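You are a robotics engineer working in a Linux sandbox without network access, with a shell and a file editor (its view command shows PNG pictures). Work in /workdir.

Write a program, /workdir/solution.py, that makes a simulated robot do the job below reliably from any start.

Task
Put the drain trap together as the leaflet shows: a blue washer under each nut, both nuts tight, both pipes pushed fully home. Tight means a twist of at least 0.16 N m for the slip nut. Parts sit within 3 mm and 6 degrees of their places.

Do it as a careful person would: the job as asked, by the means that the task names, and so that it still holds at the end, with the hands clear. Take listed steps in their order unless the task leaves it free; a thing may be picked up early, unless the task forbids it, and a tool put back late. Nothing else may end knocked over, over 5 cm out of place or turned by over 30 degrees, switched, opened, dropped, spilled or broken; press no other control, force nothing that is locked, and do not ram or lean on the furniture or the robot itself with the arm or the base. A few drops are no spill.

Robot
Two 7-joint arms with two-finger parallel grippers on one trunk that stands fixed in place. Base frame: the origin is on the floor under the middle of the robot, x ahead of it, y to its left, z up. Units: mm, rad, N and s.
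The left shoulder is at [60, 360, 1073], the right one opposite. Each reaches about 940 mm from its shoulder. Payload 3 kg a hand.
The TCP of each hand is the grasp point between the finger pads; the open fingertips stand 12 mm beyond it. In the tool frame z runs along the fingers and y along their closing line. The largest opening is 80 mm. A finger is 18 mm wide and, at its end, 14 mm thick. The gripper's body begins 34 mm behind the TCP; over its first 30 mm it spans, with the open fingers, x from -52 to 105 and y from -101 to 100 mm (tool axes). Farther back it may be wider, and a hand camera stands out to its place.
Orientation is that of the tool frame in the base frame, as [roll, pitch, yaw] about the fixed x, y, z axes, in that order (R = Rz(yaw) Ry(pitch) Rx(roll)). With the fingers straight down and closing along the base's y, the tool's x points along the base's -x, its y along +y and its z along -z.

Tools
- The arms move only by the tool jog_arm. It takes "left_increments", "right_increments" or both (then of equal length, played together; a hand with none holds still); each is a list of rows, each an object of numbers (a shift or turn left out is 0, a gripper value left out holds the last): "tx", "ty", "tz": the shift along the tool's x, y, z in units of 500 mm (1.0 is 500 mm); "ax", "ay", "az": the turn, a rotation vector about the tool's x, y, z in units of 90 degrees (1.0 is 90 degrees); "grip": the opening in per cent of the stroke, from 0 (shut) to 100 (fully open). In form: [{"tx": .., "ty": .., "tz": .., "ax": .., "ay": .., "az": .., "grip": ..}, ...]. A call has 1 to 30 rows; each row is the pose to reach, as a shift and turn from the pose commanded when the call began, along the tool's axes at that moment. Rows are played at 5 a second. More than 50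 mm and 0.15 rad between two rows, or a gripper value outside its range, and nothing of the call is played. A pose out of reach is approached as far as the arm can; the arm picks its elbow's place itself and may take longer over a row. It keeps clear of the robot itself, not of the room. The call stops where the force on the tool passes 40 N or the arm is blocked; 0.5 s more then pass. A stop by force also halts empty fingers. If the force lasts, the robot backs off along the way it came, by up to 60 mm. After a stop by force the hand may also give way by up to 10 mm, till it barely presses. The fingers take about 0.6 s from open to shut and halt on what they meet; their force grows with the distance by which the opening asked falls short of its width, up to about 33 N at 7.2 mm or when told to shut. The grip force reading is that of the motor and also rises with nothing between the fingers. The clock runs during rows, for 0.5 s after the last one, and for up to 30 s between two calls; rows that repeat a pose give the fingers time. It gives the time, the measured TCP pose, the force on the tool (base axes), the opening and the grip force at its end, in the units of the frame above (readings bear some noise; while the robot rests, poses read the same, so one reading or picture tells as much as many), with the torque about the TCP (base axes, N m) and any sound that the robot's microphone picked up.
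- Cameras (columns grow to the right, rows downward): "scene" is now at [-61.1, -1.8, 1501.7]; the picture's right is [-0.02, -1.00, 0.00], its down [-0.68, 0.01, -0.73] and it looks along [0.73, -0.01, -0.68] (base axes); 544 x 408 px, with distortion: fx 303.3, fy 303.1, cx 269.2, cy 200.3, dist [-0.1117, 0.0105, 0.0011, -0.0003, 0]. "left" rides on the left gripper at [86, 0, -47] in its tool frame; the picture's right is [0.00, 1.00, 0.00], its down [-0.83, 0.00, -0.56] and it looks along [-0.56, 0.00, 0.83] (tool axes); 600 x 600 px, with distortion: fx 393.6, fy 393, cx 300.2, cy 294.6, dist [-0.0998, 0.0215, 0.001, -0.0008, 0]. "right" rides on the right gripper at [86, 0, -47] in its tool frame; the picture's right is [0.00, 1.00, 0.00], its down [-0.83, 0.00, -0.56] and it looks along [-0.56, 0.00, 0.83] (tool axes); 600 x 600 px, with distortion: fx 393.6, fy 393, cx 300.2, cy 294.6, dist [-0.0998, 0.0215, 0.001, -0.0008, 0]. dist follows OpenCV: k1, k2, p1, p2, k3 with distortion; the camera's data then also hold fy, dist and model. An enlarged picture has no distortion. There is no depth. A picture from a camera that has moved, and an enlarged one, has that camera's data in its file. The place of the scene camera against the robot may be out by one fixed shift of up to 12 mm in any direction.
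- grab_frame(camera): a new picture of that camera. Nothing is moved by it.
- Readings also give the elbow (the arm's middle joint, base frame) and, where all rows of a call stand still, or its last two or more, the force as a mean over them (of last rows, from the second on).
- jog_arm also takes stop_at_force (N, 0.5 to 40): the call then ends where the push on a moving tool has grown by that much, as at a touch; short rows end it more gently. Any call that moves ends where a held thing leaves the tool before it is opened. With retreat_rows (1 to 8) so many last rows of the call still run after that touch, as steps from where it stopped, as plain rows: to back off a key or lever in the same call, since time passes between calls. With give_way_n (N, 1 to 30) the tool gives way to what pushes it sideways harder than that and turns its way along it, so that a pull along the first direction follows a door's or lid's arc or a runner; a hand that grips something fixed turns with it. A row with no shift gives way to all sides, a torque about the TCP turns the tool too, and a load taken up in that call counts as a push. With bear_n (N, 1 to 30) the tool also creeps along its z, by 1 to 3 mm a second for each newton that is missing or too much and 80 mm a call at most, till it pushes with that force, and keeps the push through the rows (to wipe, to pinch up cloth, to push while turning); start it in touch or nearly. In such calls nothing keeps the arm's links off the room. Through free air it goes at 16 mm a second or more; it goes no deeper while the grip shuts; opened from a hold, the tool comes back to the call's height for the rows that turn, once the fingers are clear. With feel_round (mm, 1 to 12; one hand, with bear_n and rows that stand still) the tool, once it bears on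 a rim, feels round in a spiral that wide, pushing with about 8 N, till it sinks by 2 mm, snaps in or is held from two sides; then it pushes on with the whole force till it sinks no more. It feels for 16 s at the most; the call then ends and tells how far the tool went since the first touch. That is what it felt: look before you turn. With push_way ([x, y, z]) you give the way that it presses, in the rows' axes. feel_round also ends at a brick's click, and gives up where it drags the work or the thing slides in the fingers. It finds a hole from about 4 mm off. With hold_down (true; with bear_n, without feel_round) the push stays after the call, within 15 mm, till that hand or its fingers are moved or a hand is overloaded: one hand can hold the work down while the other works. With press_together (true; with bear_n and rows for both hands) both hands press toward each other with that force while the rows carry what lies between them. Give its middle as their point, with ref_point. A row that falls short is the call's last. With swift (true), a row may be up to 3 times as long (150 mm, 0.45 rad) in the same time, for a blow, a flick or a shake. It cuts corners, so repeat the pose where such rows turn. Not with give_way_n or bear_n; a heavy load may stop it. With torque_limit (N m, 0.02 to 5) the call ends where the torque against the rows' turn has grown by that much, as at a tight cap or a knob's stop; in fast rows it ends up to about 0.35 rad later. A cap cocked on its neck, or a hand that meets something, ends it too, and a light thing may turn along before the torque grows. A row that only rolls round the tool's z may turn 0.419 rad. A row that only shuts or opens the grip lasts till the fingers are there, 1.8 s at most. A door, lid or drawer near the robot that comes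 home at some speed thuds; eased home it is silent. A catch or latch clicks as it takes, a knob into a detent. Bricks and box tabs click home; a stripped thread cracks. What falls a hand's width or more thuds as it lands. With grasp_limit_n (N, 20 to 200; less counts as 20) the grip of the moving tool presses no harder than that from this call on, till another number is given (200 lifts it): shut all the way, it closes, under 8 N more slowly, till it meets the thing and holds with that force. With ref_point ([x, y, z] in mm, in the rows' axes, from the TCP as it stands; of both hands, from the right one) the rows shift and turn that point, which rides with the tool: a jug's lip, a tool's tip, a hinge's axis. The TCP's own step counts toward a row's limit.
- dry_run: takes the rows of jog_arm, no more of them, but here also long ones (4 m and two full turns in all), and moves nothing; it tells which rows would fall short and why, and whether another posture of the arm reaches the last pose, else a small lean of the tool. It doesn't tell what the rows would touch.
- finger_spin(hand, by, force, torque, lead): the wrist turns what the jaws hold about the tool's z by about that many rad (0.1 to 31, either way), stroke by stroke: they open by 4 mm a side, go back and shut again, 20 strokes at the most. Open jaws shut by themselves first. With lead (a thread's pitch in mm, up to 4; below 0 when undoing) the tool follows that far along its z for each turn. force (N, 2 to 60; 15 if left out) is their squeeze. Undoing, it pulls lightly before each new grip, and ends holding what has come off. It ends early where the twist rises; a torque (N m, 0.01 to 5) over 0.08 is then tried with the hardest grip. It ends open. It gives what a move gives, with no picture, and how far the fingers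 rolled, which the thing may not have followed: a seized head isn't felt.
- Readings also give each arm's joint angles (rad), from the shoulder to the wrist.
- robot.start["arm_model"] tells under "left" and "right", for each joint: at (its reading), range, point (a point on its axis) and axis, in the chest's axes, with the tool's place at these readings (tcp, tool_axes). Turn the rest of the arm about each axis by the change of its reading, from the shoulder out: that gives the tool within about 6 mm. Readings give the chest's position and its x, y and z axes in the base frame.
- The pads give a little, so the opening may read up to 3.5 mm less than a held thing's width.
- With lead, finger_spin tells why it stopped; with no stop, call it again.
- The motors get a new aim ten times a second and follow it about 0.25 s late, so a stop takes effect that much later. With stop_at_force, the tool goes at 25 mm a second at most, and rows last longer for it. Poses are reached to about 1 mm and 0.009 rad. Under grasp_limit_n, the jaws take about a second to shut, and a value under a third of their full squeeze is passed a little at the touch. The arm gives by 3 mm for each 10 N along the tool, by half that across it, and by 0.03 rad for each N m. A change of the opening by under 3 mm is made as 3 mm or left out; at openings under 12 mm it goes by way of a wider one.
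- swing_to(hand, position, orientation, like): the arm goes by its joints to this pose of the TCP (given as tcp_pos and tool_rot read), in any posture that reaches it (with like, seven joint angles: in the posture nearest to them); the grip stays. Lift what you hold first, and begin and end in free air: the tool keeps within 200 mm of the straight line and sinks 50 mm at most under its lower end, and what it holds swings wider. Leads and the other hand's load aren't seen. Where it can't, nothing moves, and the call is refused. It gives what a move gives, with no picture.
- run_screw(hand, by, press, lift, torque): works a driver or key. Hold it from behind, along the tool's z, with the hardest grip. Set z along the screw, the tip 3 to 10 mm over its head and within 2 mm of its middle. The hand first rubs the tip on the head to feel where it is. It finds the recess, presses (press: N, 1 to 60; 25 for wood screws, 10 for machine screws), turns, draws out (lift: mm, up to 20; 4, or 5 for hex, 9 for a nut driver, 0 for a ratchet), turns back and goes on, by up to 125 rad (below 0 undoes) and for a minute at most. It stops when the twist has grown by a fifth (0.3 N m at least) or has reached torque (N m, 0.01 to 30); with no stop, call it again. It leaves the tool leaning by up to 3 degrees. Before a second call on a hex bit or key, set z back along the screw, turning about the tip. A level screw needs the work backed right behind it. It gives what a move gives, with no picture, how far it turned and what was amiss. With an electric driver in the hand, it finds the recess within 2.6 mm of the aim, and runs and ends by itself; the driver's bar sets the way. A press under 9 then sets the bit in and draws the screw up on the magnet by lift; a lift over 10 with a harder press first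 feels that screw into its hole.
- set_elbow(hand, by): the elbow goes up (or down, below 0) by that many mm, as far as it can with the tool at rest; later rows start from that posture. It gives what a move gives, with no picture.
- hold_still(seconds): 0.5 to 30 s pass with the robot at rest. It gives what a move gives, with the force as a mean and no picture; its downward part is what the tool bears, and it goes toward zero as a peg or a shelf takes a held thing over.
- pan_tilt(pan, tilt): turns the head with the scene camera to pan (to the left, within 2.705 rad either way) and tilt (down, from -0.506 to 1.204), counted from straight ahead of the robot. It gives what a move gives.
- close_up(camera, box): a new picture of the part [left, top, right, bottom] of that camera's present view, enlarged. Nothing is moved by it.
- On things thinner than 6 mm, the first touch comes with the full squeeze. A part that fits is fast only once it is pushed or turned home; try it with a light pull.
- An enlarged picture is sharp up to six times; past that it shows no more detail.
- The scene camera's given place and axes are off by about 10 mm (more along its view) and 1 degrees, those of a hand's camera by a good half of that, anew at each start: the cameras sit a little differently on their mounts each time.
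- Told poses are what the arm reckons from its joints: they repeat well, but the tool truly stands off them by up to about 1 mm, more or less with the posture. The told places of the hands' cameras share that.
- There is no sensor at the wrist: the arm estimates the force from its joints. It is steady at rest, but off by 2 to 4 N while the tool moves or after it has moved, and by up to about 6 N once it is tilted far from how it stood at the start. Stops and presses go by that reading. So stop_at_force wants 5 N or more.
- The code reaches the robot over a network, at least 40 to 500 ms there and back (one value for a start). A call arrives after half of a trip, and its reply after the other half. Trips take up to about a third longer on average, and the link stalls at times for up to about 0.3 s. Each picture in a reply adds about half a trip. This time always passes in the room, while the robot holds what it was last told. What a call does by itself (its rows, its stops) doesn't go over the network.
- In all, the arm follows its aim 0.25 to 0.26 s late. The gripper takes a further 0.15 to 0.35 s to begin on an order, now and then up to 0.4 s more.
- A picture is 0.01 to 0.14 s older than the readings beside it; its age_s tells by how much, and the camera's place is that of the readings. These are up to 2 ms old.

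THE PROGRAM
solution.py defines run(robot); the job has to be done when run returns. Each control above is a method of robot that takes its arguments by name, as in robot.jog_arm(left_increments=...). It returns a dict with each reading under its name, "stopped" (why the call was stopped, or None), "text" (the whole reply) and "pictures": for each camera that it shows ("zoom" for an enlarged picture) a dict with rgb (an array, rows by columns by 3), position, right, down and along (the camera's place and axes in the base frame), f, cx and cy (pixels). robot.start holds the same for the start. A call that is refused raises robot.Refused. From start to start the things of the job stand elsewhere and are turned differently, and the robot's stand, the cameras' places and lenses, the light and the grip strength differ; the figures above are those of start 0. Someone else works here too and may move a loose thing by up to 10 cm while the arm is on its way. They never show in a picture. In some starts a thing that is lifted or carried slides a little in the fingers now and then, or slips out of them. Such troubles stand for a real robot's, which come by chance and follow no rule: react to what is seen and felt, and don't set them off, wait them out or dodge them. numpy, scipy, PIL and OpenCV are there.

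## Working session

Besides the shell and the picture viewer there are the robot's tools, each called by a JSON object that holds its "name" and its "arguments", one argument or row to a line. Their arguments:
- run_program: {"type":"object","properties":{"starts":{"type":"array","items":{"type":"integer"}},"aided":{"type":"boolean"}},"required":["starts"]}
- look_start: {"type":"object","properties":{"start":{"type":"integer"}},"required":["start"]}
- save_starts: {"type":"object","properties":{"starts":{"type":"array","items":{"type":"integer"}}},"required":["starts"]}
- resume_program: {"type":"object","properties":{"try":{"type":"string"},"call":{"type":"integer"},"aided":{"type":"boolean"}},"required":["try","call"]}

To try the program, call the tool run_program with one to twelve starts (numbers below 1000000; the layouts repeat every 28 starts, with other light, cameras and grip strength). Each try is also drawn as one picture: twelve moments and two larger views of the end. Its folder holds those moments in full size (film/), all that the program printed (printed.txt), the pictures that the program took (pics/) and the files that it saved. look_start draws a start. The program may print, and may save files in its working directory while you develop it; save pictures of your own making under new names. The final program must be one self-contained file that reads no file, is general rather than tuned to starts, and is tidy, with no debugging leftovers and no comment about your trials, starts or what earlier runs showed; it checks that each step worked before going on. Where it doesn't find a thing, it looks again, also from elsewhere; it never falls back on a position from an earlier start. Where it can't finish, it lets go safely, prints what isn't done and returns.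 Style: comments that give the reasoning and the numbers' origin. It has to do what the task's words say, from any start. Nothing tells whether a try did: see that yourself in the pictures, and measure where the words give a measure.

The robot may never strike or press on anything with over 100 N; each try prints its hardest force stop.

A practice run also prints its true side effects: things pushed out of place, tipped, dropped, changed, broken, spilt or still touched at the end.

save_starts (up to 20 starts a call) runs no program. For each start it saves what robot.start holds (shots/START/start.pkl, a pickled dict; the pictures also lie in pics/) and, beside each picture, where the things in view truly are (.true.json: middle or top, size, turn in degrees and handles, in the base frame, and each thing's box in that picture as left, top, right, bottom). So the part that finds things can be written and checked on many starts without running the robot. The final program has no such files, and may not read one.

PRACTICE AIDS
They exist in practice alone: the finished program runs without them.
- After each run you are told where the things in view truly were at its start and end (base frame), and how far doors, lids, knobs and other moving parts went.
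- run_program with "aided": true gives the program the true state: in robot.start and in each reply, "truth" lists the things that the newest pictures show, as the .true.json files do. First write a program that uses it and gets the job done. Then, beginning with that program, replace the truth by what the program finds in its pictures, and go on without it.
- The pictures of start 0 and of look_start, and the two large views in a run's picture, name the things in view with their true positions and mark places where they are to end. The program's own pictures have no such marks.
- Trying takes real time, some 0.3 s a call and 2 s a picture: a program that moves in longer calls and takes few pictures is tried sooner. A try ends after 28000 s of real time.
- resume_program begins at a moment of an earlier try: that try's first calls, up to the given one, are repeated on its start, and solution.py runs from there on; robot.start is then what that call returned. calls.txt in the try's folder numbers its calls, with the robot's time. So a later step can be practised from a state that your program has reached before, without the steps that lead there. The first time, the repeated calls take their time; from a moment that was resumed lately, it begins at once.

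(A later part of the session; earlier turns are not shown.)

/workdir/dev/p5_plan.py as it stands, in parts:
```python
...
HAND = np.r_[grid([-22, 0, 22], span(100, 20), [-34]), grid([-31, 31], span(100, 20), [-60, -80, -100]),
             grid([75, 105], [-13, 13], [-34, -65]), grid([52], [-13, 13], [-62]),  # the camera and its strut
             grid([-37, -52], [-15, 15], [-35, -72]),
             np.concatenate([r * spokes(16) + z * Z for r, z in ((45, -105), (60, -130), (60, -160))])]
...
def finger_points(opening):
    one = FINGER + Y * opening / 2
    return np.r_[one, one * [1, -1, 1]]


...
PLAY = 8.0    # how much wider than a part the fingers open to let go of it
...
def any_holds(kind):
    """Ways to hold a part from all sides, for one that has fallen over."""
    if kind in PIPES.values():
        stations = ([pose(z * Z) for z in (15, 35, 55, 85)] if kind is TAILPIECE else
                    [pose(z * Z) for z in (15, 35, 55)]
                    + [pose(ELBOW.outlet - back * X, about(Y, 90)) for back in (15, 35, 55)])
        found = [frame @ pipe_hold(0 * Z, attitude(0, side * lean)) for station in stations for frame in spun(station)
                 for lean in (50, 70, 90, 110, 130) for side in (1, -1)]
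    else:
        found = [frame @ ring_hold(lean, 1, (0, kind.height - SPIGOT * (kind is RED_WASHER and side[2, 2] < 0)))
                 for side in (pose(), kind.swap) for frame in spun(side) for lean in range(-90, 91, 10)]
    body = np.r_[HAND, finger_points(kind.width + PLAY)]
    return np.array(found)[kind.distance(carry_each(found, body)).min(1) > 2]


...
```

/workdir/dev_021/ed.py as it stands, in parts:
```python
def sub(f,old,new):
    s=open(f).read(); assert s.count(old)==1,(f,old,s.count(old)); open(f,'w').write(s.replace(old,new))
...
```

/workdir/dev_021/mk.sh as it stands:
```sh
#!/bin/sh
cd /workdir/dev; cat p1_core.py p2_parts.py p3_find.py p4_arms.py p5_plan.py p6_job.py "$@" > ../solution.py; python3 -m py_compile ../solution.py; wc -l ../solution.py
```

```bash
cd /workdir/dev && cat dbg.py x_drop.py tdrop.py tsim.py lg.sh show.py lastv.py ed.py
```

```text
# ======================= development only =======================
import pickle, time, traceback, builtins
np.set_printoptions(precision=2, suppress=True, linewidth=220)
_D = dict(n=0, views=[], fits=[], t0=time.time(), truth={})
def note(*a):
    with open('log.txt', 'a') as f: builtins.print(*a, file=f)
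def print(*a):
    note('PRINT', *a); builtins.print(*a)
_call = Arm.call
def _logged(self, control, **k):
    try: r = _call(self, control, **k)
    except Exception as e:
        note('REFUSED', control, e); raise
    _D['n'] += 1; h = self.hand; L = self.readings
    if control != 'grab_frame':
        extra = [l[:200] for l in r['text'].split('\n') if not l.startswith(('time', 'left_', 'right_', 'chest', 'head', 'left joints', 'right joints', 'stopped'))]
        who = '/'.join(f.name for f in traceback.extract_stack()[-6:-1] if f.name not in ('play', 'run', '<module>', 'go', '_run'))
        note(' ', _D['n'], L['time'], who, h[0], {a: b for a, b in k.items() if 'incr' not in a} or '', L[h + '_tcp_pos'], 'y%.1f t%.1f' % (self.yaw(self.tool), angle(self.tool[:3, 2], -Z)), 'F', L[h + '_wrist_force'], 'T', L[h + '_wrist_torque'], 'E', L[h + '_elbow'], 'o', L[h + '_opening'], L[h + '_gripper_force'], ('STOP ' + r['stopped'][:120]) if r.get('stopped') else '', extra or '')
    for t in [t for t in r.get('truth') or [] if 'tilt' in t]:
        key = (t['name'], tuple(t['centre']), t['tilt'], t['yaw'] if 'elbow' in t['name'] else 0)
        if key not in _D['truth']:
            _D['truth'][key] = 1; note('      TRUE', t['name'], t['centre'], 'yaw', t['yaw'], 'tilt', t['tilt'], t['foot_top_z'])
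    return r
Arm.call = _logged
_can = Arm.can_follow
def _can_follow(self, *c):
    ok = _can(self, *c)
    if not ok: note('   cannot follow', self.hand, c[-1][:3, 3], 'y%.0f t%.0f' % (self.yaw(c[-1]), angle(c[-1][:3, 2], -Z)), 'slack %.0f' % self.slack(c[-1]), _D.get('dry', '')[:300])
    return ok
Arm.can_follow = _can_follow
_view = Arm.view
def _kept(self, picture, tool, opening):
    v = _view(self, picture, tool, opening); v.id = len(_D['views'])
    p = {k: x for k, x in picture.items() if k != 'rgb'}; p['jpg'] = cv2.imencode('.jpg', picture['rgb'][..., ::-1], [1, 97, cv2.IMWRITE_JPEG_SAMPLING_FACTOR, cv2.IMWRITE_JPEG_SAMPLING_FACTOR_444])[1]
    _D['views'].append((self.hand, p, tool, opening, self.mount, _D['n'])); return v
Arm.view = _kept
_fit = fit
def fit(views, model, frame, loose, *a, **k):
    out = _fit(views, model, frame, loose, *a, **k)
    names = [f.name for f in traceback.extract_stack()]
    if hasattr(views[0], 'id') and not any(n.startswith('find_') for n in names):
        v = views[-1]; e = model(carry(inverse(out[0]), v.eye)); i = len(_D['fits'])
        _D['fits'].append((v.id, out[0], e.astype('f4'), out[1], _D.get('what')))
        note('    fit', i, 'view', v.id, _D.get('what'), out[0][:3, 3], 'd', out[0][:3, 3] - _D['before'][:3, 3], 'axis', np.degrees(out[0][:2, 2]), 'yaw %.1f' % np.degrees(np.arctan2(out[0][1, 0], out[0][0, 0])), 'share %.2f' % out[1])
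    return out
_outline = outline
def outline(parts, others):
    _D['what'] = '+'.join(p.kind.name.replace(' ', '_') for p in parts); _D['before'] = parts[0].frame; return _outline(parts, others)
_find_parts, _find_bench, _find_mount = find_parts, find_bench, find_mount
def find_parts(views, *a):
    t = time.time(); out = _find_parts(views, *a); note('find_parts', [v.id for v in views], '%.0fs' % (time.time() - t))
    for k, f in out: note('    ', k.name, carry(f, k.middle), f[:3, 2])
    return out
def find_bench(views):
    out = _find_bench(views); note('bench', [v.id for v in views], None if out is None else (out[:3, 3], np.degrees(rotation_vector(out)))); return out
def find_mount(p, told, o):
    out = _find_mount(p, told, o); note('mount', out[0][:3, 3] - told[:3, 3], np.degrees(rotation_vector(inverse(told) @ out[0])), '%.2f' % out[1]); return out
_seated = Job.seated
def _seated2(self, part, which):
    ok = _seated(self, part, which); off = inverse(self.scene.seat(part.kind, which)) @ part.frame
    if np.linalg.norm(off[:3, 3]) < 40: note('SEAT', ok, part.kind.name, which, off[:3, 3], 'tilt %.1f' % angle(off[:3, 2], Z))
    return ok
Job.seated = _seated2
_attempt = Job.attempt
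def _attempt2(self):
    step = self.todo[0]
    note('STEP', _D['n'], step[0], step[1].name, step[2], 'real %.0f' % (time.time() - _D['t0']))
    sc = self.scene
    _D.setdefault('states', {})[_D['n']] = dict(bench=sc.bench, loose=[(p.kind.name, p.frame) for p in sc.loose], stacks={w: [(p.kind.name, p.frame) for p in s] for w, s in sc.stacks.items()},
        todo=[(a, k.name, w) for a, k, w in self.todo], arms=[{k: v for k, v in a.__dict__.items() if k not in ('robot', 'readings')} for a in self.arms])
    pickle.dump(_D['states'], open('states.pkl', 'wb'))
    return _attempt(self)
Job.attempt = _attempt2
_run = run
class _Robot:
    def __init__(s, r): s._r = r
    def __getattr__(s, n): return getattr(s._r, n)
    def dry_run(s, **k):
        _D['n'] += 1
        try: r = s._r.dry_run(**k)
        except Exception as e: _D['dry'] = 'refused ' + str(e); raise
        _D['dry'] = r['text']; return r
def run(robot):
    try: _run(_Robot(robot))
    except Exception: note(traceback.format_exc()); builtins.print('CRASH', traceback.format_exc()[-300:])
    finally:
        note('END real %.0f cpu %.0f' % (time.time() - _D['t0'], time.process_time()))
        pickle.dump((_D['views'], _D['fits']), open('dbg.pkl', 'wb'))
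def _xrun(self):
    import json
    self.survey(self.first_look())
    for arm in self.arms: self.park(arm)
    rng=np.random.default_rng(int(abs(self.robot.start['pictures']['left']['f'])*1000))
    out=[]
    for arm in self.arms:
        for which in ('low',):
            for lean in (-80,-70,-60,-50,50,60,70,80):
                line=''
                for yaw in range(-180,180,20):
                    t=pipe_hold(self.scene.seat(ELBOW,which)[:3,3]+60*Z,attitude(yaw,lean))
                    ok=arm.can_follow(shifted(t,80*Z),t); line+=('#' if arm.reaches(t) else '+') if ok else ('x' if arm.reaches(t) else '.')
                    if not ok and arm.reaches(t): out.append((arm.hand,lean,yaw,_D['dry'][:200]))
                note('MAP',arm.hand[0],'%4d'%lean,line)
    pickle.dump(out,open('dry.pkl','wb'))
    for kind,which in ((TAILPIECE,'high'),(ELBOW,'low'),(RED_WASHER,'high'),(NUT,'high'),(NUT,'low'),(BLUE_WASHER,'high')):
        try:
            self.pick([p for p in self.scene.loose if p.kind is kind],which)
            L=self.load; arm=L.arm; spins=stances(kind,pose()); sc=self.scene
            each=costs(sc,arm,[sc.seat(kind,which)@s@L.hold for s in spins],kind.width+PLAY,sc.stacks[which],ENTRY[kind]+4)
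            end=arm.drawn_in(shifted(sc.seat(kind,which),(ENTRY[kind]+40)*Z)@spins[each.argmin()]@L.hold)
            self.make_room(arm,end)
            tools=arm.route(sc.way(arm,end,arm.opening,L.skin))[:28]; k=rng.integers(1,len(tools)+1)
            arm.play(arm.rows(tools[:max(k-3,0)])+arm.rows(tools[max(k-3,0):k],kind.width+6))
            self.load=None; arm.grip(STROKE); self.rise(arm,80); self.park(arm); self.robot.hold_still(seconds=4)
            note('DROP',kind.name,k,len(tools)); arm.call('grab_frame',camera='scene')
            self.survey()
        except (Trouble,self.robot.Refused) as e:
            print(e); self.let_go(); self.survey()
Job.run=_xrun
exec(open('tsim.py').read().split("if __name__=='__main__':\n    for")[0])
def dropped(s,kind,which,seed,flip=True):
    rng=np.random.default_rng(seed)
    def ch(J):
        sc=J.scene
        if hasattr(J,'done'):
            if ('fit',kind,which) not in J.todo: raise Trouble('')
            return
        J.done=1
        while J.todo[0]!=('fit',kind,which):
            a,k,w=J.todo.pop(0)
            if a=='fit': p=[p for p in sc.loose if p.kind is k][0]; sc.loose.remove(p); p.frame=sc.seat(k,w); sc.stacks[w].append(p)
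        ps=[p for p in sc.loose if p.kind is kind]; p=ps[0]; sc.loose=[q for q in sc.loose if q.kind is not kind and q.kind is not RED_WASHER]
        while 1:
            yr=(-250,-60) if kind is ELBOW else (40,250) if kind is TAILPIECE else (-220,220)
            at=np.r_[rng.uniform(-170,60),rng.uniform(*yr),0]; yaw=rng.uniform(0,360)
            A=about(Z,yaw)@about(X,rng.choice([90,-90]) if kind in PIPES.values() else rng.choice([180,180,180,90]) if flip else 0)
            f=pose(carry(sc.bench,at)-A@kind.middle,A); f=shifted(f,Z*(758.1-carry(f,kind.skin)[:,2].min()+(1.4 if kind is ELBOW else .65 if abs(f[2,2])<.5 else 0)))
            sk=carry(f,kind.skin)
            if sc.distance(sk).min()>0 and sc.over_floor(sk).min()>0: break
        p.frame=f; sc.loose.append(p); LOG.append(f'{kind.name[:4]} seed {seed} {at[:2].round()} y{yaw:.0f} t{angle(f[:3,2],Z):.0f}:')
        for a in J.arms: J.park(a)
    rehearse(s,ch)
K={'e':(ELBOW,'low'),'t':(TAILPIECE,'high'),'n':(NUT,'low'),'N':(NUT,'high'),'r':(RED_WASHER,'high'),'b':(BLUE_WASHER,'high')}
for c in sys.argv[1]:
    for seed in eval(sys.argv[2]): dropped([20,3,4,5][seed%4],*K[c],seed,len(sys.argv)<4)
# kinematic rehearsal of the planner: no pictures, no physics
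exec(open('tplan.py').read().split("if __name__")[0]); exec(open('p6_job.py').read())
import builtins
LOG=[]
def _play(self,rows,**k):
    v=np.array([rows[-1][key] for key in ROW_KEYS]); J=self.job
    for r in rows:
        u=np.array([r[key] for key in ROW_KEYS]); t=self.aim@pose(500*u[:3],rotation(np.pi/2*u[3:]))
        h=min(J.scene.distance(carry(t,HAND)).min(),J.scene.over_floor(carry(t,HAND)).min())
        if h<1: LOG.append('HIT %.0f %s'%(h,t[:3,3])); break
        if self.slack(t)<-1: LOG.append('FAR %s'%t[:3,3]); break
    self.aim=self.aim@pose(500*v[:3],rotation(np.pi/2*v[3:]))
    self.readings[self.hand+'_tcp_pos']=self.aim[:3,3]; self.readings[self.hand+'_tool_rot']=Rotation.from_matrix(self.aim[:3,:3]).as_euler('xyz')
    if 'grip' in rows[-1]: self.readings[self.hand+'_opening']=rows[-1]['grip']*.8
Arm.play=_play; Arm.can_follow=lambda *a:True
class V:
    def project(s,p): return p
    def shows(s,p): return np.ones(len(p))
Arm.look=lambda s:V()
def _feel(self,tool,force,step=3):
    import traceback
    who=traceback.extract_stack()[-2].name; L=self.job.load
    if who=='lower': tool=shifted(tool,Z*(18+7*(L.kind is NUT)+1.5*(L.kind is BLUE_WASHER)))
    if who=='rake' and force==PUSH:
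        d=(tool-self.aim)[:3,3]; LOG.append('rake %s'%d.round()); self.job.ring.frame=shifted(self.job.ring.frame,d-3*unit(d))
    self.move(tool); return who=='lower'
Arm.feel=_feel
Load.held=True
def _lal(self):
    L=self.load; L.part.frame=L.arm.tool@inverse(L.hold); L.arm.readings[L.arm.hand+'_opening']=L.kind.width-1; return V()
Job.look_at_load=_lal; Job.measure=Job.look_at_elbow=lambda *a:True; Job.survey=lambda *a:None
def search(view,model,frames,*a): return frames[len(frames)//2]
_rake=Job.rake
def _rk(self,ring,which): self.ring=ring; return _rake(self,ring,which)
Job.rake=_rk
def _tight(self,kind,which):
    if not strokes(self.scene,self.arms,which): raise Trouble('no strokes')
    self.scene.stacks[which][-1].frame=self.scene.seat(kind,which)
Job.tighten=_tight
_L=Load.__init__
def _li(self,part,arm,home): _L(self,part,arm,home); LOG.append(f'{part.kind.name[0]}{arm.hand[0]}y{arm.yaw(arm.tool):.0f}t{angle(arm.tool[:3,2],-Z):.0f}/{angle(self.hold[:3,2],-Z):.0f}')
Load.__init__=_li
def rehearse(s,change=None):
    sc,arms=true_scene(s); t0=time.time(); J=Job(arms[0].robot); J.scene=sc; LOG.clear(); J.robot.Refused=KeyError
    for a in J.arms: a.job=J
    try:
        while J.todo:
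            if change: change(J)
            a,k,w=st=J.todo[0]
            try: getattr(J,a)(k,w); J.todo.remove(st)
            except Askew as e:
                LOG.append('ASKEW'); J.failures[st]+=1
                if J.failures[st]>2: raise
    except Trouble as e: LOG.append('FAIL '+str(e) if str(e) else '')
    print(s,' '.join(LOG),'%.0fs'%(time.time()-t0),flush=True)
if __name__=='__main__':
    for s in map(int,sys.argv[1:]): rehearse(s)
#!/bin/sh
# lg.sh run from to : compact log
awk "/$2/,/$3/" /workdir/runs/$1/log.txt | sed -e 's/ T \[[^]]*\]//' -e 's/_attempt2\///; s/attempt\///' -e "s/{'stop_at_force': \([0-9.]*\)}/s\1/" -e 's/stopped in row //' -e 's/  */ /g' | cut -c1-${4:-170}
# show.py run cols size items... ; item = fit index, or vN for a whole view
import sys
for f in('p1_core','p2_parts','util'): exec(open('/workdir/dev/'+f+'.py').read())
def loadrun(run):
    return pickle.load(open(glob.glob(f'/workdir/runs/{run}/dbg.pkl')[0],'rb'))
def mkview(V,i):
    h,p,tool,o,mount,n=V[i]; p=dict(p,rgb=cv2.imdecode(p['jpg'],1)[...,::-1]); v=View(p,tool@mount); hide_fingers(v,tool,o); v.tool=tool; v.id=i; return v
if __name__=='__main__':
    V,F=loadrun(sys.argv[1]); size=int(sys.argv[3]); ims=[]
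    for it in sys.argv[4:]:
        if '_start' in it: V,F=loadrun(it); continue
        if it[0]=='v': im=overlay(mkview(V,int(it[1:])),[],size,crop=False); txt=it
        else:
            vi,fr,e,sh,what=F[int(it)]; im=overlay(mkview(V,vi),[(fr,lambda eye:e.astype(float))],size,1.4); txt=f'{it} {what[-22:]} {sh:.2f}'
        cv2.putText(im,txt,(4,14),0,.45,(0,255,255),1); ims.append(im)
    sheet(ims,int(sys.argv[2]))
import sys
exec(open('show.py').read().split("if __name__")[0])
ims=[]
for s in sys.argv[2:]:
    V,F=loadrun(f'{sys.argv[1]}_start{s}')
    y0=[15,65,65,15,115,65,-85,65,115,-35,15,15,-35,65,15,15,-85,15,65,115,-85,15,-85,15,115,15,15,65][int(s)%28]
    i=max(i for i,v in enumerate(V) if v[0]=='right' and abs(v[2][0,3]-763)<8 and v[2][2,3]>1080)
    v=mkview(V,i); P=grid([620,860],[y0-280,y0+60],[758]); e=edge(P,X,Y,WHITE)
    im=overlay(v,[(pose(),lambda eye:e)],320,1.0); cv2.putText(im,s,(4,14),0,.5,(0,255,255),1); ims.append(im)
sheet(ims,4)
def sub(f,old,new):
    s=open(f).read(); assert s.count(old)==1,(f,old,s.count(old)); open(f,'w').write(s.replace(old,new))
def cut(f,a,b,new):
    s=open(f).read(); i=s.index(a); j=s.index(b,i) if b else len(s); open(f,'w').write(s[:i]+new+s[j:])
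```

```bash
cd /workdir/dev && python3 - <<'E'
from ed import *
sub('p5_plan.py','''    body = np.r_[HAND, finger_points(kind.width + PLAY)]
    return np.array(found)''','''    body = np.r_[HAND, finger_points(kind.width + 2 * PLAY)]
    return np.array(found)''')
E
./mk.sh dbg.py
export OMP_NUM_THREADS=1
(timeout 500 python3 tdrop.py t "range(0,12)" > /tmp/a.txt 2>&1 &
timeout 500 python3 tdrop.py e "range(0,12)" > /tmp/b.txt 2>&1; wait); cat /tmp/a.txt /tmp/b.txt
```

```text
1851 ../solution.py
20 tail seed 0 [-169.  220.] y12 t90: try97t36/60  1s
3 tail seed 1 [-52. 240.] y52 t90: tly-33t36/60  2s
4 tail seed 2 [-80.  79.] y125 t90: tly-143t31/60  2s
5 tail seed 3 [-133.  194.] y41 t90: tly-46t31/60  1s
20 tail seed 4 [-30. 119.] y289 t90: tly-158t41/50  2s
3 tail seed 5 [-108.  225.] y23 t90: tly-64t31/60  1s
4 tail seed 6 [-46. 112.] y133 t90: FAIL no grasp reaches the tailpiece 3s
5 tail seed 7 [-26. 228.] y279 t90: tly9t0/90 try72t59/30  10s
20 tail seed 8 [-95. 247.] y115 t90: tly-150t36/60  2s
3 tail seed 9 [ -5. 232.] y310 t90: tly32t41/60  1s
4 tail seed 10 [-92. 161.] y271 t90: tly-1t22/80  1s
5 tail seed 11 [-136.  235.] y25 t90: tly-62t31/60  2s
20 outl seed 0 [ -23. -199.] y15 t90: ory15t0/90 oly-73t91/110 ory127t95/25  6s
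3 outl seed 1 [ -98. -170.] y298 t90: oly28t0/90 ory6t47/25  5s
4 outl seed 2 [-110. -193.] y293 t90: oly23t0/90 ory191t51/27  5s
5 outl seed 3 [-150. -205.] y288 t90: oly18t0/90 ory6t47/25  6s
20 outl seed 4 [ -60. -168.] y284 t90: ory14t0/90 oly-146t73/130 ory99t96/25  6s
3 outl seed 5 [-158. -177.] y147 t90: ory57t0/90 oly18t96/130 ory10t69/25  8s
4 outl seed 6 [  26. -248.] y352 t90: ory82t0/90 oly31t74/130 ory-13t60/27  5s
5 outl seed 7 [ 19. -99.] y168 t90: FAIL no grasp reaches the outlet elbow 2s
20 outl seed 8 [  30. -176.] y158 t90: ory-22t10/80 oly-154t70/110 ory153t66/25  3s
3 outl seed 9 [  41. -245.] y157 t90: ory-23t0/90 oly-144t69/110 ory159t63/25  4s
4 outl seed 10 [  50. -211.] y298 t90: ory28t0/90 oly-61t87/90 ory148t61/27  4s
5 outl seed 11 [-138. -100.] y241 t90: oly-29t0/90 ory191t51/27  4s
```

{"name": "run_program", "arguments": {
  "starts": [29,30,34,38,53,31,33,35,36,37,39,40],
  "aided": true
}}

```text
start 29: the program ran to its end; ended at 629 s after 262 calls; force stops 0; side effects: none; picture: runs/023_start29/film.png
truly, at the start (base frame, mm): slip washer middle [668.0, 175.0, 770.0], turned -90.0 degrees; slip washer middle [668.0, -45.0, 770.0], turned -90.0 degrees; flanged tailpiece middle [743.0, 225.0, 812.0], turned 0.0 degrees; outlet elbow middle [813.0, -135.0, 815.0], turned -90.0 degrees; flange washer middle [888.0, 44.0, 764.0], turned 177.0 degrees; slip nut middle [694.0, 107.0, 768.0], turned 93.0 degrees; slip nut middle [715.0, -160.0, 768.0], turned 34.0 degrees
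truly, at the end (base frame, mm): slip washer middle [793.0, 111.0, 907.0], turned -92.0 degrees; slip washer middle [794.0, 20.0, 877.0], turned -106.0 degrees; flanged tailpiece middle [793.0, 111.0, 930.0], turned -9.0 degrees; outlet elbow middle [793.0, -20.0, 902.0], turned -90.0 degrees; flange washer middle [794.0, 110.0, 982.0], turned -172.0 degrees; slip nut middle [793.0, 20.0, 875.0], turned 37.0 degrees; slip nut middle [793.0, 110.0, 905.0], turned 49.0 degrees
The trap is together.

start 30: the program ran to its end; ended at 705 s after 258 calls; force stops 0; side effects: none; picture: runs/023_start30/film.png
truly, at the start (base frame, mm): slip washer middle [668.0, 175.0, 770.0], turned -90.0 degrees; slip washer middle [668.0, -45.0, 770.0], turned -90.0 degrees; flanged tailpiece middle [839.0, 209.0, 812.0], turned 70.0 degrees; outlet elbow middle [813.0, -135.0, 815.0], turned -90.0 degrees; flange washer middle [879.0, 72.0, 764.0], turned 30.0 degrees; slip nut middle [624.0, 244.0, 768.0], turned 82.0 degrees; slip nut middle [737.0, -113.0, 768.0], turned -88.0 degrees; trap bend middle [793.0, 65.0, 832.0], turned -90.0 degrees; trap board middle [743.0, 65.0, 789.0], turned -90.0 degrees
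truly, at the end (base frame, mm): slip washer middle [794.0, 110.0, 907.0], turned -95.0 degrees; slip washer middle [793.0, 20.0, 877.0], turned -96.0 degrees; flanged tailpiece middle [794.0, 110.0, 930.0], turned 23.0 degrees; outlet elbow middle [793.0, -20.0, 902.0], turned -90.0 degrees; flange washer middle [794.0, 110.0, 982.0], turned 17.0 degrees; slip nut middle [793.0, 20.0, 875.0], turned 51.0 degrees; slip nut middle [793.0, 110.0, 905.0], turned -112.0 degrees
The trap is together.

start 34: the program ran to its end; ended at 627 s after 269 calls; force stops 0; side effects: trap bend tipped; trap bend on the floor; slip washer outlet on the floor; picture: runs/023_start34/film.png
truly, at the start (base frame, mm): slip washer middle [668.0, 25.0, 770.0], turned -90.0 degrees; slip washer middle [668.0, -195.0, 770.0], turned -90.0 degrees; flanged tailpiece middle [767.0, 212.0, 794.0], turned 89.0 degrees; outlet elbow middle [813.0, -285.0, 815.0], turned -90.0 degrees; flange washer middle [885.0, -260.0, 764.0], turned -25.0 degrees; slip nut middle [582.0, -108.0, 763.0], turned -107.0 degrees; slip nut middle [742.0, -299.0, 768.0], turned -23.0 degrees
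truly, at the end (base frame, mm): slip washer middle [558.0, -101.0, 744.0], turned -73.0 degrees; slip washer middle [510.0, -112.0, 4.0], turned -54.0 degrees; flanged tailpiece middle [767.0, 212.0, 794.0], turned 89.0 degrees; outlet elbow middle [813.0, -285.0, 815.0], turned -90.0 degrees; flange washer middle [885.0, -260.0, 764.0], turned -25.0 degrees; slip nut middle [558.0, -98.0, 750.0], turned -105.0 degrees; slip nut middle [742.0, -299.0, 768.0], turned -23.0 degrees
the slip nut does not go down at the low mouth
the low mouth does not look as it should
the low mouth does not look as it should
the low mouth does not look as it should
the fingers met something beside the slip nut
the low mouth does not look as it should
the low mouth does not look as it should
Giving up: 7 attempts failed
Not done: fit the slip nut at the low mouth
Not done: tighten the slip nut at the low mouth
Not done: fit the slip nut at the high mouth
Not done: tighten the slip nut at the high mouth
Not done: fit the tailpiece at the high mouth
Not done: fit the outlet elbow at the low mouth
Not done: fit the red washer at the high mouth
Not done: align the outlet elbow at the low mouth

start 38: the program ran to its end; ended at 554 s after 257 calls; force stops 0; side effects: none; picture: runs/023_start38/film.png
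truly, at the start (base frame, mm): slip washer middle [668.0, 125.0, 770.0], turned -90.0 degrees; slip washer middle [668.0, -95.0, 770.0], turned -90.0 degrees; flanged tailpiece middle [796.0, 343.0, 761.0], turned 169.0 degrees; outlet elbow middle [813.0, -185.0, 815.0], turned -90.0 degrees; flange washer middle [602.0, -186.0, 764.0], turned -23.0 degrees; slip nut middle [584.0, 130.0, 764.0], turned -87.0 degrees; slip nut middle [678.0, -195.0, 768.0], turned -90.0 degrees; trap bend middle [793.0, 15.0, 832.0], turned -90.0 degrees; trap board middle [743.0, 15.0, 789.0], turned -90.0 degrees
truly, at the end (base frame, mm): slip washer middle [793.0, 60.0, 907.0], turned -85.0 degrees; slip washer middle [793.0, -30.0, 877.0], turned -92.0 degrees; flanged tailpiece middle [792.0, 60.0, 930.0], turned 5.0 degrees; outlet elbow middle [793.0, -70.0, 902.0], turned -90.0 degrees; flange washer middle [792.0, 61.0, 982.0], turned -2.0 degrees; slip nut middle [793.0, 60.0, 905.0], turned -52.0 degrees; slip nut middle [793.0, -30.0, 875.0], turned -62.0 degrees
The trap is together.

start 53: the program ran to its end; ended at 561 s after 257 calls; force stops 0; side effects: none; picture: runs/023_start53/film.png
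truly, at the start (base frame, mm): slip washer middle [668.0, 125.0, 770.0], turned -90.0 degrees; slip washer middle [668.0, -95.0, 770.0], turned -90.0 degrees; flanged tailpiece middle [853.0, 239.0, 812.0], turned -35.0 degrees; outlet elbow middle [813.0, -185.0, 815.0], turned -90.0 degrees; flange washer middle [601.0, 161.0, 764.0], turned -55.0 degrees; slip nut middle [637.0, 37.0, 768.0], turned 58.0 degrees; slip nut middle [725.0, -190.0, 768.0], turned -4.0 degrees; trap bend middle [793.0, 15.0, 832.0], turned -90.0 degrees; trap board middle [743.0, 15.0, 789.0], turned -90.0 degrees
truly, at the end (base frame, mm): slip washer middle [793.0, 61.0, 907.0], turned -85.0 degrees; slip washer middle [793.0, -30.0, 877.0], turned -87.0 degrees; flanged tailpiece middle [794.0, 61.0, 930.0], turned -46.0 degrees; outlet elbow middle [794.0, -71.0, 902.0], turned -89.0 degrees; flange washer middle [794.0, 61.0, 982.0], turned -52.0 degrees; slip nut middle [793.0, 60.0, 905.0], turned 70.0 degrees; slip nut middle [793.0, -30.0, 875.0], turned 24.0 degrees
The trap is together.

start 31: the program ran to its end; ended at 489 s after 212 calls; force stops 0; side effects: none; picture: runs/023_start31/film.png
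truly, at the start (base frame, mm): slip washer middle [668.0, 125.0, 770.0], turned -90.0 degrees; slip washer middle [668.0, -95.0, 770.0], turned -90.0 degrees; flanged tailpiece middle [829.0, 264.0, 812.0], turned -7.0 degrees; outlet elbow middle [813.0, -185.0, 815.0], turned -90.0 degrees; flange washer middle [600.0, 47.0, 764.0], turned -31.0 degrees; slip nut middle [678.0, 225.0, 768.0], turned -90.0 degrees; slip nut middle [701.0, -187.0, 768.0], turned -77.0 degrees; trap bend middle [793.0, 15.0, 832.0], turned -90.0 degrees; trap board middle [743.0, 15.0, 789.0], turned -90.0 degrees
truly, at the end (base frame, mm): slip washer middle [792.0, 60.0, 907.0], turned -27.0 degrees; slip washer middle [792.0, -30.0, 877.0], turned -97.0 degrees; flanged tailpiece middle [829.0, 264.0, 812.0], turned -7.0 degrees; outlet elbow middle [813.0, -185.0, 815.0], turned -90.0 degrees; flange washer middle [600.0, 47.0, 764.0], turned -31.0 degrees; slip nut middle [677.0, 224.0, 768.0], turned -93.0 degrees; slip nut middle [793.0, -30.0, 875.0], turned -60.0 degrees; trap bend middle [793.0, 15.0, 832.0], turned -90.0 degrees; trap board middle [743.0, 15.0, 789.0], turned -90.0 degrees
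the left hand did not get through: stopped in row 8 (left hand): the held thing left the tool; the commanded pose is now the measured one
the blue washer does not sit right at the high mouth
the right hand did not get through: stopped in row 5 (right hand): the held thing left the tool; the commanded pose is now the measured one
the left hand did not get through: stopped in row 5 (left hand): the held thing left the tool; the commanded pose is now the measured one
CRASH ^
  File "solution.py", line 670, in find_parts
    middle = carry(frame, kind.middle)
  File "solution.py", line 62, in carry
    return np.asarray(points, float) @ frame[:3, :3].T + frame[:3, 3]
                                       ~~~~~^^^^^^^^
TypeError: 'NoneType' object is not subscriptable

start 33: the program ran to its end; ended at 345 s after 146 calls; force stops 0; side effects: none; picture: runs/023_start33/film.png
truly, at the start (base frame, mm): slip washer middle [668.0, 175.0, 770.0], turned -90.0 degrees; slip washer middle [668.0, -45.0, 770.0], turned -90.0 degrees; flanged tailpiece middle [748.0, 211.0, 812.0], turned 96.0 degrees; outlet elbow middle [813.0, -135.0, 815.0], turned -90.0 degrees; flange washer middle [684.0, 74.0, 764.0], turned -147.0 degrees; slip nut middle [583.0, 166.0, 764.0], turned 111.0 degrees; slip nut middle [701.0, -142.0, 768.0], turned -81.0 degrees; trap bend middle [793.0, 65.0, 832.0], turned -90.0 degrees; trap board middle [743.0, 65.0, 789.0], turned -90.0 degrees
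truly, at the end (base frame, mm): slip washer middle [793.0, 20.0, 877.0], turned -125.0 degrees; slip washer middle [793.0, 109.0, 907.0], turned -71.0 degrees; flanged tailpiece middle [748.0, 211.0, 812.0], turned 96.0 degrees; outlet elbow middle [813.0, -135.0, 815.0], turned -90.0 degrees; flange washer middle [684.0, 74.0, 764.0], turned -147.0 degrees; slip nut middle [583.0, 166.0, 763.0], turned 111.0 degrees; slip nut middle [793.0, 20.0, 875.0], turned -62.0 degrees; trap bend middle [793.0, 65.0, 832.0], turned -90.0 degrees; trap board middle [743.0, 65.0, 789.0], turned -90.0 degrees
the fingers met something beside the slip nut
CRASH ^
  File "solution.py", line 670, in find_parts
    middle = carry(frame, kind.middle)
  File "solution.py", line 62, in carry
    return np.asarray(points, float) @ frame[:3, :3].T + frame[:3, 3]
                                       ~~~~~^^^^^^^^
TypeError: 'NoneType' object is not subscriptable

start 35: the program ran to its end; ended at 705 s after 256 calls; force stops 0; side effects: none; picture: runs/023_start35/film.png
truly, at the start (base frame, mm): slip washer middle [668.0, 175.0, 770.0], turned -90.0 degrees; slip washer middle [668.0, -45.0, 770.0], turned -90.0 degrees; flanged tailpiece middle [852.0, 272.0, 812.0], turned 83.0 degrees; outlet elbow middle [813.0, -135.0, 815.0], turned -90.0 degrees; flange washer middle [580.0, 140.0, 755.0], turned 79.0 degrees; slip nut middle [678.0, 275.0, 768.0], turned -90.0 degrees; slip nut middle [689.0, 29.0, 768.0], turned 169.0 degrees
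truly, at the end (base frame, mm): slip washer middle [793.0, 20.0, 877.0], turned -131.0 degrees; slip washer middle [793.0, 110.0, 907.0], turned -143.0 degrees; flanged tailpiece middle [793.0, 110.0, 930.0], turned 74.0 degrees; outlet elbow middle [793.0, -20.0, 902.0], turned -90.0 degrees; flange washer middle [794.0, 110.0, 982.0], turned -125.0 degrees; slip nut middle [793.0, 20.0, 875.0], turned -132.0 degrees; slip nut middle [793.0, 110.0, 905.0], turned 160.0 degrees
The trap is together.

start 36: the program ran to its end; ended at 537 s after 236 calls; force stops 0; side effects: none; picture: runs/023_start36/film.png
truly, at the start (base frame, mm): slip washer middle [668.0, 225.0, 770.0], turned -90.0 degrees; slip washer middle [668.0, 5.0, 770.0], turned -90.0 degrees; flanged tailpiece middle [755.0, 314.0, 812.0], turned 119.0 degrees; outlet elbow middle [813.0, -85.0, 815.0], turned -90.0 degrees; flange washer middle [654.0, 82.0, 764.0], turned -123.0 degrees; slip nut middle [582.0, 251.0, 763.0], turned 68.0 degrees; slip nut middle [745.0, -87.0, 768.0], turned 75.0 degrees; trap bend middle [793.0, 115.0, 832.0], turned -90.0 degrees
truly, at the end (base frame, mm): slip washer middle [793.0, 70.0, 877.0], turned -115.0 degrees; slip washer middle [794.0, 160.0, 907.0], turned -85.0 degrees; flanged tailpiece middle [794.0, 160.0, 930.0], turned 107.0 degrees; outlet elbow middle [793.0, 30.0, 902.0], turned -90.0 degrees; flange washer middle [794.0, 160.0, 982.0], turned -110.0 degrees; slip nut middle [793.0, 70.0, 875.0], turned 62.0 degrees; slip nut middle [793.0, 160.0, 905.0], turned 72.0 degrees
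The trap is together.

start 37: the program ran to its end; ended at 315 s after 131 calls; force stops 0; side effects: none; picture: runs/023_start37/film.png
truly, at the start (base frame, mm): slip washer middle [668.0, 75.0, 770.0], turned -90.0 degrees; slip washer middle [668.0, -145.0, 770.0], turned -90.0 degrees; flanged tailpiece middle [736.0, 87.0, 812.0], turned -176.0 degrees; outlet elbow middle [813.0, -235.0, 815.0], turned -90.0 degrees; flange washer middle [695.0, -11.0, 764.0], turned -169.0 degrees; slip nut middle [600.0, 114.0, 768.0], turned -178.0 degrees; slip nut middle [744.0, -197.0, 768.0], turned 14.0 degrees
truly, at the end (base frame, mm): slip washer middle [794.0, 10.0, 907.0], turned -83.0 degrees; slip washer middle [793.0, -80.0, 877.0], turned -83.0 degrees; flanged tailpiece middle [736.0, 87.0, 812.0], turned -176.0 degrees; outlet elbow middle [813.0, -235.0, 815.0], turned -90.0 degrees; flange washer middle [695.0, -11.0, 764.0], turned -169.0 degrees; slip nut middle [792.0, -80.0, 875.0], turned -166.0 degrees; slip nut middle [699.0, -244.0, 768.0], turned 11.0 degrees; trap bend middle [793.0, -35.0, 832.0], turned -91.0 degrees; drain trap leaflet middle [1029.0, -92.0, 873.0], turned -94.0 degrees; trap board middle [743.0, -35.0, 789.0], turned -90.0 degrees
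the slip nut is no longer where it was seen
CRASH ^
  File "solution.py", line 670, in find_parts
    middle = carry(frame, kind.middle)
  File "solution.py", line 62, in carry
    return np.asarray(points, float) @ frame[:3, :3].T + frame[:3, 3]
                                       ~~~~~^^^^^^^^
TypeError: 'NoneType' object is not subscriptable

start 39: the program ran to its end; ended at 633 s after 269 calls; force stops 0; side effects: none; picture: runs/023_start39/film.png
truly, at the start (base frame, mm): slip washer middle [668.0, 125.0, 770.0], turned -90.0 degrees; slip washer middle [668.0, -95.0, 770.0], turned -90.0 degrees; flanged tailpiece middle [841.0, 159.0, 812.0], turned -62.0 degrees; outlet elbow middle [813.0, -185.0, 815.0], turned -90.0 degrees; flange washer middle [666.0, 54.0, 764.0], turned -169.0 degrees; slip nut middle [594.0, 232.0, 768.0], turned 64.0 degrees; slip nut middle [684.0, -208.0, 768.0], turned 156.0 degrees
truly, at the end (base frame, mm): slip washer middle [793.0, -30.0, 877.0], turned -112.0 degrees; slip washer middle [794.0, 60.0, 907.0], turned -68.0 degrees; flanged tailpiece middle [794.0, 61.0, 930.0], turned -26.0 degrees; outlet elbow middle [794.0, -70.0, 902.0], turned -90.0 degrees; flange washer middle [794.0, 60.0, 982.0], turned -165.0 degrees; slip nut middle [793.0, -30.0, 875.0], turned 54.0 degrees; slip nut middle [793.0, 60.0, 905.0], turned -176.0 degrees
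the slip nut is no longer where it was seen
The trap is together.

start 40: the program ran to its end; ended at 591 s after 251 calls; force stops 0; side effects: none; picture: runs/023_start40/film.png
truly, at the start (base frame, mm): slip washer middle [668.0, 75.0, 770.0], turned -90.0 degrees; slip washer middle [668.0, -145.0, 770.0], turned -90.0 degrees; flanged tailpiece middle [836.0, 245.0, 794.0], turned -28.0 degrees; outlet elbow middle [813.0, -235.0, 815.0], turned -90.0 degrees; flange washer middle [687.0, -18.0, 764.0], turned 169.0 degrees; slip nut middle [678.0, 175.0, 768.0], turned -90.0 degrees; slip nut middle [738.0, -156.0, 768.0], turned -98.0 degrees; trap bend middle [793.0, -35.0, 832.0], turned -90.0 degrees; trap board middle [743.0, -35.0, 789.0], turned -90.0 degrees
truly, at the end (base frame, mm): slip washer middle [793.0, 10.0, 907.0], turned -100.0 degrees; slip washer middle [793.0, -81.0, 877.0], turned -93.0 degrees; flanged tailpiece middle [793.0, 10.0, 930.0], turned -50.0 degrees; outlet elbow middle [793.0, -121.0, 902.0], turned -90.0 degrees; flange washer middle [793.0, 10.0, 982.0], turned 164.0 degrees; slip nut middle [793.0, 10.0, 905.0], turned -103.0 degrees; slip nut middle [793.0, -80.0, 875.0], turned -72.0 degrees
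The trap is together.
```

```bash
cd /workdir/dev && grep -n "STEP\|PRINT" ../runs/023_start34/log.txt | head; ./lg.sh 023_start34 "STEP.*fit slip nut low" "PRINT" 230 | head -70
```

```text
29:STEP 12 fit blue washer low real 349
66:STEP 34 fit blue washer high real 426
101:STEP 55 fit slip nut low real 468
211:PRINT the slip nut does not go down at the low mouth
268:PRINT the low mouth does not look as it should
311:PRINT the low mouth does not look as it should
353:PRINT the low mouth does not look as it should
379:PRINT the fingers met something beside the slip nut
414:PRINT the low mouth does not look as it should
456:PRINT the low mouth does not look as it should
STEP 55 fit slip nut low real 468
 57 112.0 take/pick/travel/move r [570.5, -99.1, 814.6] y39.1 t28.9 F [-0.2, -1.7, -0.5] E [214.0, -180.0, 1298.1] o 78.1 0.1 
 fit 26 view 22 slip_nut [ 587.13 -108.69 754.72] d [-0.12 -0.06 0.17] axis [-28.24 0.01] yaw -1.4 share 0.93
 59 113.5 fit/take/pick/move r [575.8, -103.6, 787.1] y39.1 t29.3 F [0.3, -1.5, 1.8] E [223.8, -162.2, 1274.0] o 78.1 0.0 
 fit 27 view 23 slip_nut [ 586.99 -108.72 754.51] d [-0.13 -0.03 -0.21] axis [-28.15 -0.04] yaw -1.4 share 0.90
 61 115.3 fit/take/pick/feel r s7.0 [579.1, -108.6, 770.3] y39.1 t29.3 F [-0.5, 0.6, 0.5] E [233.0, -154.9, 1258.7] o 78.0 0.0 STOP 5 (right hand): the force on the tool changed by as much as was asked; the commanded pose now lies
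 62 116.6 fit/take/pick/grip r [579.1, -108.6, 770.3] y39.2 t29.3 F [-1.9, 1.0, -1.3] E [233.0, -154.9, 1258.7] o 58.0 44.0 
 TRUE slip nut [582.0, -109.0, 763.0] yaw -107.0 tilt 30 [736.0, 791.0]
 63 118.2 take/pick/rise/move r [570.1, -96.5, 815.6] y39.2 t29.3 F [-0.3, 0.0, -0.7] E [210.2, -177.1, 1297.9] o 58.0 44.3 
 TRUE slip nut [574.0, -97.0, 808.0] yaw -107.0 tilt 30 [781.0, 836.0]
 fit 28 view 24 slip_nut [578.59 -96.89 799.83] d [ 0.6 -0.27 0.02] axis [-28.39 -0.09] yaw -1.4 share 0.89
 fit 29 view 24 slip_nut [578.59 -96.89 799.83] d [ 0.6 -0.27 0.02] axis [-28.39 -0.09] yaw -1.4 share 0.89
 66 122.0 insert/lower/travel/move r [793.4, -129.3, 938.9] y40.5 t0.4 F [-1.7, 0.4, -0.2] E [344.9, -284.1, 1213.1] o 58.0 44.1 
 TRUE slip nut [793.0, -129.0, 931.0] yaw -108.0 tilt 0 [921.0, 941.0]
 fit 30 view 25 slip_nut [ 792.92 -129.84 921. ] d [-0.08 -0.1 0.01] axis [0.1 0.09] yaw 0.1 share 0.80
 fit 31 view 25 slip_nut [ 792.92 -129.84 921. ] d [-0.08 -0.1 0.01] axis [0.1 0.09] yaw 0.1 share 0.80
 fit 32 view 25 mouth+blue_washer [ 793.04 -129.33 875.59] d [ 0.07 0.83 -0.27] axis [0. 0.] yaw 0.1 share 0.60
 68 123.9 fit/insert/lower/move r [793.9, -129.4, 918.4] y40.5 t0.4 F [-0.2, -0.5, 0.4] E [347.9, -284.0, 1206.2] o 58.0 44.1 
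 TRUE slip nut [794.0, -129.0, 910.0] yaw -108.0 tilt 0 [901.0, 920.0]
 fit 33 view 26 slip_nut [ 793.56 -129.82 900.4 ] d [ 0.12 0.1 -0.1 ] axis [-0.33 0.09] yaw 0.1 share 0.81
 fit 34 view 26 slip_nut [ 793.55 -129.84 900.42] d [ 0.1 0.08 -0.09] axis [-0.32 0.1 ] yaw 0.1 share 0.82
 fit 35 view 26 mouth+blue_washer [ 793.89 -128.68 873.84] d [ 0.85 0.65 -1.75] axis [0. 0.] yaw 0.1 share 0.66
 70 125.7 fit/insert/lower/move r [794.7, -128.0, 901.1] y40.5 t0.4 F [-1.0, -0.6, -0.3] E [350.9, -283.0, 1199.0] o 58.0 43.9 
 TRUE slip nut [794.0, -128.0, 893.0] yaw -108.0 tilt 0 [883.0, 903.0]
 fit 36 view 27 slip_nut [ 794.31 -128.43 883.11] d [-0.04 0. -0.01] axis [-0.19 0.12] yaw 0.1 share 0.86
 fit 37 view 27 slip_nut [ 794.31 -128.43 883.11] d [-0.04 0. -0.01] axis [-0.19 0.12] yaw 0.1 share 0.86
 72 127.3 fit/insert/lower/move r [793.7, -127.9, 899.2] y40.5 t0.4 F [0.2, -1.1, 0.0] E [350.9, -283.0, 1199.0] o 58.0 44.2 
 TRUE slip nut [793.0, -128.0, 891.0] yaw -108.0 tilt 0 [881.0, 901.0]
 73 129.5 fit/insert/lower/feel r s7.0 [794.3, -128.7, 890.2] y40.5 t0.4 F [-0.1, 0.5, 0.0] E [353.0, -282.9, 1195.9] o 58.0 43.9 STOP 8 (right hand): the force on the tool changed by as much as was asked; the commanded pose now l
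 TRUE slip washer [794.0, -129.0, 877.0] yaw -89.0 tilt 1 [873.0, 882.0]
 TRUE slip washer [793.0, -39.0, 907.0] yaw -72.0 tilt 1 [902.0, 911.0]
 TRUE slip nut [794.0, -129.0, 882.0] yaw -108.0 tilt 1 [872.0, 892.0]
 TRUE trap bend [793.0, -85.0, 832.0] yaw -90.0 tilt 1 [757.0, 907.0]
 74 130.7 fit/insert/lower/move r [794.1, -128.4, 901.3] y40.5 t0.4 F [-0.7, 0.9, -1.6] E [350.9, -282.8, 1200.0] o 58.0 43.9 
 TRUE slip washer [794.0, -128.0, 889.0] yaw -89.0 tilt 1 [884.0, 893.0]
 TRUE slip washer [793.0, -38.0, 918.0] yaw -72.0 tilt 1 [913.0, 922.0]
 TRUE slip nut [794.0, -129.0, 893.0] yaw -108.0 tilt 1 [883.0, 903.0]
 TRUE trap bend [793.0, -84.0, 843.0] yaw -90.0 tilt 1 [768.0, 918.0]
 TRUE slip washer [794.0, -128.0, 888.0] yaw -89.0 tilt 1 [884.0, 893.0]
 fit 38 view 28 slip_nut [ 793.53 -129.01 883.35] d [-0.15 -0.16 0.04] axis [0.34 0.51] yaw 0.1 share 0.76
 fit 39 view 28 slip_nut [ 793.56 -128.98 883.32] d [-0.12 -0.12 0.01] axis [0.33 0.49] yaw 0.1 share 0.76
 76 132.3 fit/insert/lower/move r [794.3, -129.1, 898.8] y40.4 t0.8 F [-3.1, -1.2, -0.5] E [350.8, -284.2, 1199.0] o 58.0 44.1 
 TRUE slip washer [794.0, -128.0, 886.0] yaw -89.0 tilt 0 [882.0, 890.0]
 TRUE slip washer [793.0, -39.0, 916.0] yaw -72.0 tilt 0 [912.0, 920.0]
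 TRUE slip nut [794.0, -129.0, 891.0] yaw -108.0 tilt 0 [881.0, 900.0]
 TRUE trap bend [794.0, -84.0, 841.0] yaw -90.0 tilt 0 [767.0, 915.0]
 77 133.7 fit/insert/lower/feel r s7.0 [794.8, -129.0, 898.0] y40.4 t1.0 F [0.6, -1.8, 0.4] E [351.9, -283.9, 1198.0] o 58.0 44.1 STOP 4 (right hand): the force on the tool changed by as much as was asked; the commanded pose now l
 TRUE slip washer [794.0, -129.0, 885.0] yaw -89.0 tilt 1 [881.0, 889.0]
 TRUE slip washer [794.0, -39.0, 915.0] yaw -72.0 tilt 1 [911.0, 919.0]
 TRUE slip nut [794.0, -129.0, 890.0] yaw -108.0 tilt 1 [880.0, 900.0]
 TRUE trap bend [794.0, -84.0, 840.0] yaw -90.0 tilt 1 [766.0, 914.0]
 78 134.7 fit/insert/lower/move r [794.7, -128.1, 900.6] y40.5 t0.7 F [1.4, -2.0, -2.9] E [351.0, -283.0, 1199.0] o 58.0 44.0 
 TRUE slip washer [794.0, -38.0, 917.0] yaw -72.0 tilt 1 [913.0, 922.0]
 TRUE slip nut [794.0, -128.0, 893.0] yaw -108.0 tilt 1 [882.0, 903.0]
 TRUE trap bend [794.0, -84.0, 843.0] yaw -90.0 tilt 1 [768.0, 917.0]
 fit 40 view 29 slip_nut [ 794.04 -128.65 882.64] d [-0.07 -0.06 -0.01] axis [0.6 0.4] yaw 0.1 share 0.77
 fit 41 view 29 slip_nut [ 794.07 -128.61 882.61] d [-0.04 -0.02 -0.03] axis [0.59 0.37] yaw 0.1 share 0.75
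 80 136.2 fit/insert/lower/move r [793.6, -128.5, 900.0] y40.4 t1.0 F [-2.9, -6.1, 1.8] E [350.1, -284.9, 1203.9] o 58.0 44.5 
 TRUE slip washer [793.0, -128.0, 887.0] yaw -89.0 tilt 0 [883.0, 891.0]
 TRUE slip washer [792.0, -39.0, 917.0] yaw -72.0 tilt 0 [913.0, 921.0]
 TRUE slip nut [793.0, -129.0, 892.0] yaw -108.0 tilt 0 [882.0, 902.0]
 TRUE trap bend [793.0, -84.0, 842.0] yaw -90.0 tilt 0 [768.0, 916.0]
 81 137.8 fit/insert/lower/feel r s7.0 [793.7, -128.7, 898.0] y40.4 t0.9 F [-0.9, -3.6, -0.5] E [349.8, -284.0, 1203.0] o 58.0 44.1 STOP 5 (right hand): the force on the tool changed by as much as was asked; the commanded pose now
 TRUE slip washer [794.0, -128.0, 885.0] yaw -89.0 tilt 0 [881.0, 890.0]
 TRUE slip washer [792.0, -39.0, 915.0] yaw -72.0 tilt 0 [911.0, 919.0]
 TRUE slip nut [793.0, -129.0, 890.0] yaw -108.0 tilt 0 [880.0, 900.0]
 TRUE trap bend [793.0, -84.0, 840.0] yaw -90.0 tilt 0 [766.0, 915.0]
 82 138.7 fit/insert/lower/move r [793.5, -127.9, 900.7] y40.4 t0.6 F [0.5, -2.8, -1.0] E [348.9, -283.2, 1204.0] o 58.0 44.0 
 TRUE slip washer [793.0, -128.0, 888.0] yaw -89.0 tilt 1 [883.0, 892.0]
 TRUE slip washer [792.0, -38.0, 917.0] yaw -72.0 tilt 1 [912.0, 921.0]
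```

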